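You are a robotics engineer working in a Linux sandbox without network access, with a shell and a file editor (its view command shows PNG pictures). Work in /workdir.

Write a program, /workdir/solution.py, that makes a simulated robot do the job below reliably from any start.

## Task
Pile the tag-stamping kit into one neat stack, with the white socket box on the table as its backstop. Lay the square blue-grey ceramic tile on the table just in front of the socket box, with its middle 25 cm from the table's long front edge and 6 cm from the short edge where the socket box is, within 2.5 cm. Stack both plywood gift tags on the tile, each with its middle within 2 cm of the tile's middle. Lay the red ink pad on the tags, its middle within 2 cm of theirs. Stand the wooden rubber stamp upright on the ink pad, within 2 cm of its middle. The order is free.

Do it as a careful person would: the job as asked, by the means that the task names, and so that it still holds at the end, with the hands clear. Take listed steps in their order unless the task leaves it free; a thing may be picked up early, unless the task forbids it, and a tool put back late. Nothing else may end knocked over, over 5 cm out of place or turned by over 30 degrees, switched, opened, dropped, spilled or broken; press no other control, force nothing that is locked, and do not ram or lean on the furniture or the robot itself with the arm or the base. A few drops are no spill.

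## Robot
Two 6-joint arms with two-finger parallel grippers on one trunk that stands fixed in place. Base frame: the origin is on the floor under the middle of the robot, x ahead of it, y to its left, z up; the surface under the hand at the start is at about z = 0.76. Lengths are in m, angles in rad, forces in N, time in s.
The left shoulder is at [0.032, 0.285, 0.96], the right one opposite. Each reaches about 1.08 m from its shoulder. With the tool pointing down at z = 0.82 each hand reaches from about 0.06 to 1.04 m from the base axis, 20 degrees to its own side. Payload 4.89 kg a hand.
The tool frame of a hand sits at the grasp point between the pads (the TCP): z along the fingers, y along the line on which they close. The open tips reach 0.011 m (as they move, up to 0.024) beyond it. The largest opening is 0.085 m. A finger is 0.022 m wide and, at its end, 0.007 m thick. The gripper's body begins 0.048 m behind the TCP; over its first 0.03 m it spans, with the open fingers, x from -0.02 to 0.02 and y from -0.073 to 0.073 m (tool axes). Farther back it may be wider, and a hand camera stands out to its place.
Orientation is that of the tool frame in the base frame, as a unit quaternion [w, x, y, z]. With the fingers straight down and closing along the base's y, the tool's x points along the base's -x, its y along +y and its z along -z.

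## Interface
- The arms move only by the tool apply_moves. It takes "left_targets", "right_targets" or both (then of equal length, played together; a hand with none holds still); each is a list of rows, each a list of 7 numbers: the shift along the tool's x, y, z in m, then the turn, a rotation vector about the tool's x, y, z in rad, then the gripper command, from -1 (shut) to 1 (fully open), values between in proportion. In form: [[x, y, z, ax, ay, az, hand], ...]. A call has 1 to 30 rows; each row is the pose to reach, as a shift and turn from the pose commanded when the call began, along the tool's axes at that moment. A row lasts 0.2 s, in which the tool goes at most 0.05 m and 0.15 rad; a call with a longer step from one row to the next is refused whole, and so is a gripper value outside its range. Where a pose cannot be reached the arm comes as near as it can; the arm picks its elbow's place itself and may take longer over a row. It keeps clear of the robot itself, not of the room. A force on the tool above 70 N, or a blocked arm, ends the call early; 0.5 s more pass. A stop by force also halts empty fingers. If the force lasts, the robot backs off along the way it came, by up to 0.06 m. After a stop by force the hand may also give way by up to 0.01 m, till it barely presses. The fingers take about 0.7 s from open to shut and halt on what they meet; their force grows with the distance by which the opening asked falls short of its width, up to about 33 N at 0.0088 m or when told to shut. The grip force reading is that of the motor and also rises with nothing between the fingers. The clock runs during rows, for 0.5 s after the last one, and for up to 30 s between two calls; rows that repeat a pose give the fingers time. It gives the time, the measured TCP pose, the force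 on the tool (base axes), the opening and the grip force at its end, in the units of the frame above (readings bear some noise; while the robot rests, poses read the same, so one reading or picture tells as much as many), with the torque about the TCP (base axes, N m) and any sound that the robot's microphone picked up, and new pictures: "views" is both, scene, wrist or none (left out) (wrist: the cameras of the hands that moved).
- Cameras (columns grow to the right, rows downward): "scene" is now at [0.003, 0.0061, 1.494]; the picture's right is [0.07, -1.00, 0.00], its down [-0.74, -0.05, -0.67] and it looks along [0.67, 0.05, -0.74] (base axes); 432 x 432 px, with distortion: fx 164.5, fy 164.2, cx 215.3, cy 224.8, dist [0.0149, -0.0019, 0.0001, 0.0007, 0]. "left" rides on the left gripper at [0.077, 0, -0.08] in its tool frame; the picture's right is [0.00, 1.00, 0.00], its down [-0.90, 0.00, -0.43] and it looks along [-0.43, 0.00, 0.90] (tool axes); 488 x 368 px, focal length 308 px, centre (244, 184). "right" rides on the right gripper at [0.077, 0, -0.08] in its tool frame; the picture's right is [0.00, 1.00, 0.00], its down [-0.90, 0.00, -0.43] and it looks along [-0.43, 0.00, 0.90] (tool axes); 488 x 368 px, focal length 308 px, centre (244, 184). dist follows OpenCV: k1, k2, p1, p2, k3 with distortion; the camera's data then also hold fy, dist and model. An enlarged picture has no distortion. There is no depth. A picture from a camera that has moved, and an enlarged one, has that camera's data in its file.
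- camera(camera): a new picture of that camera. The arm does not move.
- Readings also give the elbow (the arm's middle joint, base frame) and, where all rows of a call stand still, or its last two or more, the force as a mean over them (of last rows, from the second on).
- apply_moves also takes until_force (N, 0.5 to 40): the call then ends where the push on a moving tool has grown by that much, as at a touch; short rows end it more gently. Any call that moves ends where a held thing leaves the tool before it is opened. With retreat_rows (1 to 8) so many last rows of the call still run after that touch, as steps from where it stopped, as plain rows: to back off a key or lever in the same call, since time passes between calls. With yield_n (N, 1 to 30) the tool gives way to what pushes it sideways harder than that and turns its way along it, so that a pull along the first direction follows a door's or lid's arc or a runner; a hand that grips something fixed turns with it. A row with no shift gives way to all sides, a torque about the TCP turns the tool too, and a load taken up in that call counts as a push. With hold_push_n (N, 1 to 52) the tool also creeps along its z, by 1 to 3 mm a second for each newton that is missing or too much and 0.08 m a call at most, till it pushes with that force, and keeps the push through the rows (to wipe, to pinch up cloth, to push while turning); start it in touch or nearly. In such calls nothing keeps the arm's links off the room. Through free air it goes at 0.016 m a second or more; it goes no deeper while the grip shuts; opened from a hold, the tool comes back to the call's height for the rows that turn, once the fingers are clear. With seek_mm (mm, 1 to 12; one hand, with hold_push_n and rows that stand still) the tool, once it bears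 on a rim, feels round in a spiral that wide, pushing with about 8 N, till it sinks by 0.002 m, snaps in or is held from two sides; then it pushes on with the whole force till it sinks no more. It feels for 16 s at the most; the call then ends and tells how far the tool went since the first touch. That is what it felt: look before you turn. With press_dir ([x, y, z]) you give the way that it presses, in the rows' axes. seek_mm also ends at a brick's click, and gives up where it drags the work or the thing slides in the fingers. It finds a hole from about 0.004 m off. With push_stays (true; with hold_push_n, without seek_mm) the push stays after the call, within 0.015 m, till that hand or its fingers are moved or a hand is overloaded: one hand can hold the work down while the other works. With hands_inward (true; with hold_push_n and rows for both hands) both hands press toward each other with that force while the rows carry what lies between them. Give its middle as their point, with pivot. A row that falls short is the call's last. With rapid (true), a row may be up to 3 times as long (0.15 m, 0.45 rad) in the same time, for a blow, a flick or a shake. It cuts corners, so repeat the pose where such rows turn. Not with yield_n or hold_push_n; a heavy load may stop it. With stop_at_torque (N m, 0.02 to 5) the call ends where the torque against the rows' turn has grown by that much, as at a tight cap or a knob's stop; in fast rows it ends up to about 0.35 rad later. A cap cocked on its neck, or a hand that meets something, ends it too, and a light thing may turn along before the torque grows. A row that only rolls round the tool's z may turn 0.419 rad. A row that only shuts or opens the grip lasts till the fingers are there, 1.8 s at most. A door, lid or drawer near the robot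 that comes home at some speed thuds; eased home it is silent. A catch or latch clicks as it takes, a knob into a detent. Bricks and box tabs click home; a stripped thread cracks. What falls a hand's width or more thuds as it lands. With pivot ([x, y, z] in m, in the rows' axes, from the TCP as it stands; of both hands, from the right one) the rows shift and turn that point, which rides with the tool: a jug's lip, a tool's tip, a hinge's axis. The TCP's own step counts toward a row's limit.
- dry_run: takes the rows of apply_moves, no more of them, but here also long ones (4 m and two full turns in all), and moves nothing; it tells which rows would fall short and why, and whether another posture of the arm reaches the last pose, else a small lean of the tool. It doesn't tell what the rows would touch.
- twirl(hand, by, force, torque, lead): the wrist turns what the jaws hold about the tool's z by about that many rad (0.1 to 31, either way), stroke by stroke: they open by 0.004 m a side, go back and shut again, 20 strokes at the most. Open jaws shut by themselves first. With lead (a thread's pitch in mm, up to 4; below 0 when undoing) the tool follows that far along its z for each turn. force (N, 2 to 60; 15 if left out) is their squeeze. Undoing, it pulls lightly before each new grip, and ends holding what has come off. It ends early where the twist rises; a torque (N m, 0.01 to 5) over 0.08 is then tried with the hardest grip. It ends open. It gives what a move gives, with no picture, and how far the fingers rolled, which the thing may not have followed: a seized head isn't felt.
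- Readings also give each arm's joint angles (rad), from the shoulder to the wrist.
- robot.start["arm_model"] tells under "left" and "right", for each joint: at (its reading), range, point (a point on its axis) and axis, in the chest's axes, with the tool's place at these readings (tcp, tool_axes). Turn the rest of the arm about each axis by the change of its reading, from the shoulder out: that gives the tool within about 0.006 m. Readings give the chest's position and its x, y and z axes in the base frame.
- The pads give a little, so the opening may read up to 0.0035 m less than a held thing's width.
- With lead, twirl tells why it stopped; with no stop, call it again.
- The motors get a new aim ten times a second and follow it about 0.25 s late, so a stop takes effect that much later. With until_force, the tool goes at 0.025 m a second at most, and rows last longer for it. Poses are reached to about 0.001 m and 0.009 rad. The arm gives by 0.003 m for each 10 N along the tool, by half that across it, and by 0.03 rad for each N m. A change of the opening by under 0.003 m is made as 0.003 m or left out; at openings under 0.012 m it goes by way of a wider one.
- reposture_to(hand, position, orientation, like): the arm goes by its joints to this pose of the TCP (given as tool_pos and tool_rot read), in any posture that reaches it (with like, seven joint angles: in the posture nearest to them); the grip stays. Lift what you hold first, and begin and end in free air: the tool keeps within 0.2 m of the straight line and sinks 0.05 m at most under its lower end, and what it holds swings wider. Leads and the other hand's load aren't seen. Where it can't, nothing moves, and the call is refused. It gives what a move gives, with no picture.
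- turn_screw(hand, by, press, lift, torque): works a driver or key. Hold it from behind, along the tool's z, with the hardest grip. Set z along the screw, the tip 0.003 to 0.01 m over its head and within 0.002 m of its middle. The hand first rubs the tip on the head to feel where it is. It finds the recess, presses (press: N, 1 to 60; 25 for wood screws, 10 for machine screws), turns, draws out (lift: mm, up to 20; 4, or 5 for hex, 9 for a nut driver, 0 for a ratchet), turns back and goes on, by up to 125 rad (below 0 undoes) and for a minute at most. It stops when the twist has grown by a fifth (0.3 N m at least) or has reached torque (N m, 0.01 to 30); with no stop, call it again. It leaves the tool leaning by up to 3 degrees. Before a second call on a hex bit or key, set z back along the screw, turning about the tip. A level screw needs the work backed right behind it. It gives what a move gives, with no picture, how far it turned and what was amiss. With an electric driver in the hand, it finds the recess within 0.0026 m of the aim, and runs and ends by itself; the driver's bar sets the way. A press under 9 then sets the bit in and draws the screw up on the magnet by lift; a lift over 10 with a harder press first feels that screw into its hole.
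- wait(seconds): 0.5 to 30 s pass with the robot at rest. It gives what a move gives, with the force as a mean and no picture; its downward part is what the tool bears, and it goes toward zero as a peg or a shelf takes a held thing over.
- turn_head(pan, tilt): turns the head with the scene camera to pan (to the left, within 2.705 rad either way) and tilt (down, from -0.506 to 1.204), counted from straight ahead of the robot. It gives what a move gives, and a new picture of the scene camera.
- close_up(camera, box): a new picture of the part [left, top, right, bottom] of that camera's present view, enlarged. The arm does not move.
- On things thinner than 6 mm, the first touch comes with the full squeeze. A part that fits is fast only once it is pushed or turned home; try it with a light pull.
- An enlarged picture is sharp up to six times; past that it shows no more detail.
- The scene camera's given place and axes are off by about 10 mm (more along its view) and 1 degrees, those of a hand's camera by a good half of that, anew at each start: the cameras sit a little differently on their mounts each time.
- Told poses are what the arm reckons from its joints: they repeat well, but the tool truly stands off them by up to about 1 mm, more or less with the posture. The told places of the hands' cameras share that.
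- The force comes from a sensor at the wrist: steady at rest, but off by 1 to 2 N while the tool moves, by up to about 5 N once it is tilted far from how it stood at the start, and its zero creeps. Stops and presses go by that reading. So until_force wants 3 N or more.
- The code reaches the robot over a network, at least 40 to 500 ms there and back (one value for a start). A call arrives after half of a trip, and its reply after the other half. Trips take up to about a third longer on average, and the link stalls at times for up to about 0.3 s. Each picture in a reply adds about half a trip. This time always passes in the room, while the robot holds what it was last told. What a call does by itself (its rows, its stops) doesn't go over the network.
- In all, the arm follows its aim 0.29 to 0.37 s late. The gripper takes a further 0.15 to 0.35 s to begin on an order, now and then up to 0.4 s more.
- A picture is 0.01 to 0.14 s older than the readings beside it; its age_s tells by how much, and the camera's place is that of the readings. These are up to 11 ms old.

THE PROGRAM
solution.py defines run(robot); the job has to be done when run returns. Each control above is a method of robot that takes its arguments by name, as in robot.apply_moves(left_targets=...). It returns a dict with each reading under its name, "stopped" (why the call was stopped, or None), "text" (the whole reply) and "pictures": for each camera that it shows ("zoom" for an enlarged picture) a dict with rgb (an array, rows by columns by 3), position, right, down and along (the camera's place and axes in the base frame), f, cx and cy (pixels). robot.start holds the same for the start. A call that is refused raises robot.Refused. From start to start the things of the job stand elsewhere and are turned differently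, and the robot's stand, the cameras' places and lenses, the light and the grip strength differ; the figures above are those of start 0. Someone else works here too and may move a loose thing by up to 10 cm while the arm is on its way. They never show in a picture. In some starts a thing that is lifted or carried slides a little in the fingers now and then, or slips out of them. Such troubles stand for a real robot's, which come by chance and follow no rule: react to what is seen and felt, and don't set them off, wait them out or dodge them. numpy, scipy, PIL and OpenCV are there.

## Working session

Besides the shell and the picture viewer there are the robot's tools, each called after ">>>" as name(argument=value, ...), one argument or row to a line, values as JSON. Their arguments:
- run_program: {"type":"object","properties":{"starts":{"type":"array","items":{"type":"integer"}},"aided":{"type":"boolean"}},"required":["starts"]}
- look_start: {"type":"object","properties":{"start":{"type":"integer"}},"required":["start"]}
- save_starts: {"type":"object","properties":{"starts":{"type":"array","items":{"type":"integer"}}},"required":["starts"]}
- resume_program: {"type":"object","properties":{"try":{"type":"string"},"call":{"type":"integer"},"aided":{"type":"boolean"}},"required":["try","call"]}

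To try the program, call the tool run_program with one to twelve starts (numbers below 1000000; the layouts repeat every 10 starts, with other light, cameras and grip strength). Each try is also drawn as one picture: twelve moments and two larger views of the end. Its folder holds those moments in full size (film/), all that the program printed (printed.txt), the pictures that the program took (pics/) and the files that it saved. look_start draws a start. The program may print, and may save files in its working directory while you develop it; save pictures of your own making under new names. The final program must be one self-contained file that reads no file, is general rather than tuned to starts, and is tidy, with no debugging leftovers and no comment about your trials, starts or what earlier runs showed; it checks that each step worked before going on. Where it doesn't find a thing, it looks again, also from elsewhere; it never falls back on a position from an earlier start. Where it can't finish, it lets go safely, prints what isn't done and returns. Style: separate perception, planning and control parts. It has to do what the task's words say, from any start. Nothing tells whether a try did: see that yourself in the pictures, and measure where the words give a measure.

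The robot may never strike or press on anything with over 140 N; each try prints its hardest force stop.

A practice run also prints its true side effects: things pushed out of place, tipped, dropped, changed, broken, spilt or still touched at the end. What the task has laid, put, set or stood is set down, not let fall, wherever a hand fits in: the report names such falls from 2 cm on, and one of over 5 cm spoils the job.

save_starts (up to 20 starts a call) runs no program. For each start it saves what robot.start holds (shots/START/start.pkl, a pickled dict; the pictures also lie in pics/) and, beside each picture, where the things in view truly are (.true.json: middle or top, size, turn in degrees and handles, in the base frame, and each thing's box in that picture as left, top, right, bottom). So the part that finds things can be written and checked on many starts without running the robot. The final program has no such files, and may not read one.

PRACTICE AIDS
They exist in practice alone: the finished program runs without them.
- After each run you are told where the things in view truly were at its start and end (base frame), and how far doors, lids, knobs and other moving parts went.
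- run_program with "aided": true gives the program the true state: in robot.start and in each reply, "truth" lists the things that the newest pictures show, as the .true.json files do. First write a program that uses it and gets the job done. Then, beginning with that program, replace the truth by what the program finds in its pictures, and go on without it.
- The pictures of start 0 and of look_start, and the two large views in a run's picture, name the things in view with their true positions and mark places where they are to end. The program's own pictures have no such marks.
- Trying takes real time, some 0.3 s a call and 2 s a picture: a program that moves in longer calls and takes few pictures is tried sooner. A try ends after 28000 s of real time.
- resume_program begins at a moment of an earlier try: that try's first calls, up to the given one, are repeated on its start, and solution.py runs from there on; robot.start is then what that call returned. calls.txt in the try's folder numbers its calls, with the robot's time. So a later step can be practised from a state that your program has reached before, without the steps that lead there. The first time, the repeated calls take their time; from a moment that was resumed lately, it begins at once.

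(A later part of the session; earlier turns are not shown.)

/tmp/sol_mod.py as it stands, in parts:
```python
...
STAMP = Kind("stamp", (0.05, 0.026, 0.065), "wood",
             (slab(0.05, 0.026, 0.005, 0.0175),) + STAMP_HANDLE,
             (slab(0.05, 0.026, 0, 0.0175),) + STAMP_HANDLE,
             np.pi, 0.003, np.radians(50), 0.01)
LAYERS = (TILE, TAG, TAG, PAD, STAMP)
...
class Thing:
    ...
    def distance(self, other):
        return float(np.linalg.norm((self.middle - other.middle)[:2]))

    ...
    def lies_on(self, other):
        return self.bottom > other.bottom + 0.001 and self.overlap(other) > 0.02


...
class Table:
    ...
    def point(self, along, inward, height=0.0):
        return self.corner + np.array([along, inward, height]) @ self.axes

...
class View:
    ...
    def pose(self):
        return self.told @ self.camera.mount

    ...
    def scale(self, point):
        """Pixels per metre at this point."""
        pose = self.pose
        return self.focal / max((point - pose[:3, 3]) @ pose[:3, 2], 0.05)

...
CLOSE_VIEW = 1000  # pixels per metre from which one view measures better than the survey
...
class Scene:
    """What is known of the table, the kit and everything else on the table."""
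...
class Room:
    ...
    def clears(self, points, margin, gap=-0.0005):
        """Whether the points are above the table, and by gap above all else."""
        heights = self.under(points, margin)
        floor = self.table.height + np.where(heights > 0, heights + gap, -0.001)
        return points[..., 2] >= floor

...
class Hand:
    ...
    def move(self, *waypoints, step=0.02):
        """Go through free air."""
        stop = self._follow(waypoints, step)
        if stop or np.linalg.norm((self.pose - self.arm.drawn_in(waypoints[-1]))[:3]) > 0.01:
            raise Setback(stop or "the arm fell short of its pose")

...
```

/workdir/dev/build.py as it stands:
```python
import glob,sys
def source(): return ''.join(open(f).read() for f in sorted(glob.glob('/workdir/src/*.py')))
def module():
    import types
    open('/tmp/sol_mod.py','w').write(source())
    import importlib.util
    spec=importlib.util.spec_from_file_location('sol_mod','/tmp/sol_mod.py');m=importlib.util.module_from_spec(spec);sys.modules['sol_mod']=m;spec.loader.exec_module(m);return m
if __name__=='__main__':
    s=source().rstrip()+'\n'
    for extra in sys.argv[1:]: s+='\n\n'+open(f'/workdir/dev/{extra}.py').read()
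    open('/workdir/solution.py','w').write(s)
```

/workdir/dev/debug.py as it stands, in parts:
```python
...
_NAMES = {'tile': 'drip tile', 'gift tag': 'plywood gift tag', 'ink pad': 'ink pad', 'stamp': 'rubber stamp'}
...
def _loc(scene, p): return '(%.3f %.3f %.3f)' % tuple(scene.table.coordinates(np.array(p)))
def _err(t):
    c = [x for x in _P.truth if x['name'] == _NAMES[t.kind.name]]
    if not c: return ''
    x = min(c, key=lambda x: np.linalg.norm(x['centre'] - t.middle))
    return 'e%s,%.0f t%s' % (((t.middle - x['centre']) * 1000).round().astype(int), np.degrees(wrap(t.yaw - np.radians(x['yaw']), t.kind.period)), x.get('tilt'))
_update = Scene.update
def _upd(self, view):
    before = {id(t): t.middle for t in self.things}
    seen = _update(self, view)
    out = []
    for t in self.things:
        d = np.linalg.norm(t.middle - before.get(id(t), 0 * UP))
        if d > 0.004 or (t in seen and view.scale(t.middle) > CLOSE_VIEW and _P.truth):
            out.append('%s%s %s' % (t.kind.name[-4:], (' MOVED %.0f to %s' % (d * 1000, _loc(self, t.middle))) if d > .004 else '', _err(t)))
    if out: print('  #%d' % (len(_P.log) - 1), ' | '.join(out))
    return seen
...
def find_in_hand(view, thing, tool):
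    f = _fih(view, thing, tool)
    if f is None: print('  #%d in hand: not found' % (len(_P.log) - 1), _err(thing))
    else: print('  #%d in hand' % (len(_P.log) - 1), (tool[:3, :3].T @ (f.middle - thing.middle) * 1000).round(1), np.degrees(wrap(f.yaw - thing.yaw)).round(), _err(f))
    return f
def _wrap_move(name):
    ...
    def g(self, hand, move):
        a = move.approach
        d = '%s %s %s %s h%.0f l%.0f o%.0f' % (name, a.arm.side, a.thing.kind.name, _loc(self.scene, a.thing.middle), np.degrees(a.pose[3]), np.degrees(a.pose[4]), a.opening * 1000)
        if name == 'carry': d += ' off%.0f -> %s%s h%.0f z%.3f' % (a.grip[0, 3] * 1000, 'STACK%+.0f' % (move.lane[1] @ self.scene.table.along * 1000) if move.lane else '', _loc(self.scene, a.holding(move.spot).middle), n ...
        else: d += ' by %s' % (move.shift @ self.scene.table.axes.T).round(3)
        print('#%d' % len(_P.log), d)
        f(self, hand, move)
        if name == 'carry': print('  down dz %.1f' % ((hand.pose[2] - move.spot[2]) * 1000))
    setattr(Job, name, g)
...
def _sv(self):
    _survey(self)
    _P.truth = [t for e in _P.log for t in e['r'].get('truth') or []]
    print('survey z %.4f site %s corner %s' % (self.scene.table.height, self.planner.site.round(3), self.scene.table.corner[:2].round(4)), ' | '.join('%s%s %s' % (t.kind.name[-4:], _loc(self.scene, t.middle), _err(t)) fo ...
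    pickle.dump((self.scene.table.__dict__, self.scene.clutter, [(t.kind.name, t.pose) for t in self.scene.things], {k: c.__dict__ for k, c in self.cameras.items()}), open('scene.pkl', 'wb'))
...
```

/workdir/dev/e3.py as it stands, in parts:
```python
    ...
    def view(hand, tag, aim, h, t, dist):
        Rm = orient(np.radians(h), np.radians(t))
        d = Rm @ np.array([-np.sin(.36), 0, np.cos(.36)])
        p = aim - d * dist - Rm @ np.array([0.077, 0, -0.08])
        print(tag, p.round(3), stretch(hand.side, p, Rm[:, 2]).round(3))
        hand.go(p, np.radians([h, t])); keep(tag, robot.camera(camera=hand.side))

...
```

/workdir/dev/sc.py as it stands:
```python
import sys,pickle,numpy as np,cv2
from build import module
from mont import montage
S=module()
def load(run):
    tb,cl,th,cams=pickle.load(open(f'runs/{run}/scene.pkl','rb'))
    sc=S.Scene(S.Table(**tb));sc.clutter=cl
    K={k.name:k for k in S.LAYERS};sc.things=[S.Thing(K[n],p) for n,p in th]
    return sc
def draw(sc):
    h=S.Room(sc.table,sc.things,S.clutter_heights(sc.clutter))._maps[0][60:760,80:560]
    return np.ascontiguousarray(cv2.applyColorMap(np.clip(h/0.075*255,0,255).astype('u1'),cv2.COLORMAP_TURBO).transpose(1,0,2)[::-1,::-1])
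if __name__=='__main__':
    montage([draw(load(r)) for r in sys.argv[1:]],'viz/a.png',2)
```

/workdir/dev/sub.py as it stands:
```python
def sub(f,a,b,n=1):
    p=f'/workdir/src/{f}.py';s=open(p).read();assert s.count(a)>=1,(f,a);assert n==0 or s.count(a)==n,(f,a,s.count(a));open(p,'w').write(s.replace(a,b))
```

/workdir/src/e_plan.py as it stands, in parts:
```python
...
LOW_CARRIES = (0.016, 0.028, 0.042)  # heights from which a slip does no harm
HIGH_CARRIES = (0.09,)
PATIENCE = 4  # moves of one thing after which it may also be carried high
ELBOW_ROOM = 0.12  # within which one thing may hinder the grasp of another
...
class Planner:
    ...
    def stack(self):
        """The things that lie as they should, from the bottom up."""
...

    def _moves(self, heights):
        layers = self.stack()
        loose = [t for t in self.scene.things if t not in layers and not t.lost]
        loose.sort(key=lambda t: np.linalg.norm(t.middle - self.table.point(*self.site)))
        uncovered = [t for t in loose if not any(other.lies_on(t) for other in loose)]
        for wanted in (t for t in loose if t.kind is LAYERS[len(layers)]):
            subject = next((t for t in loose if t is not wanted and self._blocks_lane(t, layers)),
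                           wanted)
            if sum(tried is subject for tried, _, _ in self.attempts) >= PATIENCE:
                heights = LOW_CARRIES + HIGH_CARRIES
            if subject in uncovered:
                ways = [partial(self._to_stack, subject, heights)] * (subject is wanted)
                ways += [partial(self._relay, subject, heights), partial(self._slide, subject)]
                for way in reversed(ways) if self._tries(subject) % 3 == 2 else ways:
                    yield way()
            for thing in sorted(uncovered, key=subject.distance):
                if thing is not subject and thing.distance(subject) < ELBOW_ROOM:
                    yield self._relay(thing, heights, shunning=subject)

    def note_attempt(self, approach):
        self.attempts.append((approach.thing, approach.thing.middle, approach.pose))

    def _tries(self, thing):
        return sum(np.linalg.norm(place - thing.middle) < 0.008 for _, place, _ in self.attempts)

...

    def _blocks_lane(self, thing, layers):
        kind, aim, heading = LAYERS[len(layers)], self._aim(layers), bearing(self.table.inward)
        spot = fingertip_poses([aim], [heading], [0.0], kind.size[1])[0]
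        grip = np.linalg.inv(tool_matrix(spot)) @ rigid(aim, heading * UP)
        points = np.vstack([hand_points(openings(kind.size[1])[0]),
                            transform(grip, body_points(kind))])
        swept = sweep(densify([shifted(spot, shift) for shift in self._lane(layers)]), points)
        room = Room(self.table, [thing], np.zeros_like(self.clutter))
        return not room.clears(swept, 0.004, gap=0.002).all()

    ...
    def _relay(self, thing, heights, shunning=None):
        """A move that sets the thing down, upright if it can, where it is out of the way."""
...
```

```bash
cd /workdir && python3 - <<'E'
import sys;sys.path.insert(0,'dev')
from sub import sub
s=open('src/e_plan.py').read()
a=s.index('    def _moves(');b=s.index('    def note_attempt')
s=s[:a]+'''    def _moves(self, heights):
        """Moves, or None for those that can't be made, from the most direct one on."""
        layers = self.stack()
        loose = [t for t in self.scene.things if t not in layers and not t.lost]
        loose.sort(key=lambda t: np.linalg.norm(t.middle - self.table.point(*self.site)))
        uncovered = [t for t in loose if not any(other.lies_on(t) for other in loose)]
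        for wanted in (t for t in loose if t.kind is LAYERS[len(layers)]):
            others = [t for t in loose if t is not wanted]
            subject = next((t for t in others if self._nears_lane(t, layers, 0.004)), wanted)
            if sum(tried is subject for tried, _, _ in self.attempts) >= PATIENCE:
                heights = LOW_CARRIES + HIGH_CARRIES
            if subject in uncovered:
                ways = [partial(self._relay, subject, heights), partial(self._slide, subject)]
                if subject is wanted:
                    ways[:0] = [partial(self._to_stack, subject, heights)] + [
                        partial(self._relay, t, heights) for t in others
                        if t.kind is STAMP and self._nears_lane(t, layers, 0.02)]
                for way in reversed(ways) if self._tries(subject) % 3 == 2 else ways:
                    yield way()
            for thing in sorted(uncovered, key=subject.distance):
                if thing is not subject and thing.distance(subject) < ELBOW_ROOM:
                    yield self._relay(thing, heights, shunning=subject)

'''+s[b:]
open('src/e_plan.py','w').write(s)
sub('e_plan','def _blocks_lane(self, thing, layers):','def _nears_lane(self, thing, layers, margin):')
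sub('e_plan','return not room.clears(swept, 0.004, gap=0.002).all()','return not room.clears(swept, margin, gap=0.002).all()')
E
OMP_NUM_THREADS=1 python3 dev/t_plan.py "[1000,1027]";  OMP_NUM_THREADS=1 timeout 540 python3 dev/t_plan.py "list(range(5000,5040))+list(range(1060,1110))"
```

```text
1000 True 11 high 1 61s
  moved: tile(0.275 0.162)  tag(0.246 0.090)  tag(0.424 0.214)  pad(0.154 0.203) tamp(0.153 0.139)[ 0.51 -0.02]
   1.9s left ink pad (0.260 0.210) h90 l0 o78 off0 -> STACK-15(0.047 0.243) h-45 z0.090
2 [ 1.    9.5   0.5  37.67]
5035 True 9 high 1 308s
  moved: tile(0.148 0.085)  tag(0.205 0.228)  tag(0.353 0.170)  pad(0.483 0.051) tamp(0.425 0.117)[ 0.55 -0.06]
5039 True 10 high 1 214s
  moved: tile(0.274 0.046)  tag(0.262 0.209)  tag(0.198 0.153)  pad(0.581 0.177) tamp(0.363 0.130)[ 0.55 -0.06]
   2.5s left ink pad (0.605 0.193) h139 l-50 o85 off10 -> (0.240 0.210) h139 z0.090
90 [ 1.    6.23  0.02 11.23]
```

```bash
cd /workdir && OMP_NUM_THREADS=1 timeout 570 python3 dev/t_plan.py "[1000,5035]" v
```

```text
1000 True 11 high 1 69s
  moved: tile(0.275 0.162)  tag(0.246 0.090)  tag(0.424 0.214)  pad(0.154 0.203) tamp(0.153 0.139)[ 0.51 -0.02]
   6.6s right tile (0.275 0.162) h-135 l0 o85 off-0 -> STACK+0(0.047 0.243) h-45 z0.042
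   1.2s right gift tag (0.246 0.090) h45 l10 o68 off0 -> STACK+0(0.047 0.243) h-45 z0.042
   0.7s left gift tag (0.424 0.214) h-15 l20 o40 slide [ 0.01  -0.023  0.   ]
  10.1s left gift tag (0.433 0.191) h45 l10 o59 off0 -> (0.380 0.170) h45 z0.016
   6.1s left gift tag (0.380 0.170) h-135 l-10 o68 off-0 -> STACK+0(0.047 0.243) h135 z0.042
   0.9s left ink pad (0.154 0.203) h-145 l20 o85 off-26 -> (0.220 0.210) h-100 z0.016
  12.2s left ink pad (0.220 0.210) h-90 l0 o78 off0 -> (0.260 0.210) h-90 z0.016
  14.6s left ink pad (0.260 0.210) h-90 l0 o78 off0 -> (0.220 0.210) h-90 z0.016
  13.2s left ink pad (0.220 0.210) h90 l0 o78 off0 -> (0.260 0.210) h90 z0.016
   2.4s left ink pad (0.260 0.210) h90 l0 o78 off0 -> STACK-15(0.047 0.243) h-45 z0.090
   0.5s left stamp (0.153 0.139) h45 l0 o44 off0 -> STACK+0(0.041 0.241) h-45 z0.039
5035 True 9 high 1 273s
  moved: tile(0.148 0.085)  tag(0.205 0.228)  tag(0.353 0.170)  pad(0.483 0.051) tamp(0.425 0.117)[ 0.55 -0.06]
   0.1s right tile (0.148 0.085) h-20 l0 o85 off0 -> STACK+0(0.047 0.243) h-45 z0.015
   0.3s right gift tag (0.205 0.228) h57 l10 o68 off0 -> STACK+0(0.047 0.243) h-45 z0.017
   0.5s left gift tag (0.353 0.170) h-47 l10 o68 off0 -> STACK+0(0.047 0.243) h-45 z0.020
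  69.2s left ink pad (0.483 0.051) h2 l20 o40 slide [0.033 0.023 0.   ]
  62.7s left ink pad (0.516 0.074) h2 l20 o40 slide [0.013 0.021 0.   ]
  64.9s left ink pad (0.529 0.095) h2 l20 o40 slide [ 0.005 -0.024  0.   ]
  72.2s left ink pad (0.534 0.071) h2 l20 o40 slide [-0.014  0.02   0.   ]
   2.3s left ink pad (0.520 0.091) h-58 l10 o78 off1 -> STACK-16(0.047 0.243) h-45 z0.089
   0.8s left stamp (0.425 0.117) h11 l5 o44 off0 -> STACK+0(0.041 0.243) h-45 z0.038
2 [  1.    10.     1.   170.79]
```

```bash
cd /workdir && python3 - <<'E'
s=open('dev/debug.py').read()
s=s.replace("if d > 0.004 or (t in seen and view.scale(t.middle) > CLOSE_VIEW and _P.truth):","if d > 0.004 or (t in seen and view.scale(t.middle) > CLOSE_VIEW and _P.truth and _bad(t)):")
s=s.replace("_update = Scene.update","""def _bad(t):
    c = [np.linalg.norm(x['centre'] - t.middle) for x in _P.truth if x['name'] == _NAMES[t.kind.name]]
    return c and min(c) > 0.0045
_update = Scene.update""")
s=s.replace("""    else: print('  #%d in hand' %""","""    elif _bad(f) or _bad(thing) or f.distance(thing) > .004: print('  #%d in hand' %""")
s=s.replace("if name == 'carry': print('  down dz","if name == 'carry' and abs(hand.pose[2] - move.spot[2]) > .0015: print('  down dz")
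s=s.replace("' | '.join('%s%s %s' % (t.kind.name[-4:], _loc(self.scene, t.middle), _err(t)) for t in self.scene.things))","' | '.join('%s %s' % (t.kind.name[-4:], _err(t)) for t in self.scene.things if _bad(t)))")
open('dev/debug.py','w').write(s)
E
cat > dev/judge.py <<'E'
"""Judge the end state from the run's printed 'truly, at the end' line, given on stdin or found in the run folder."""
E
grep -l "truly" -r runs/009_start1 --include=*.txt; tail -3 runs/009_start1/printed.txt; python3 dev/build.py debug
```

```text
  #138  pad e[ 0 -1  1],0 t0 | tamp e[-1  1  1],-0 t0
The kit is stacked.
calls 142 cpu 38
```

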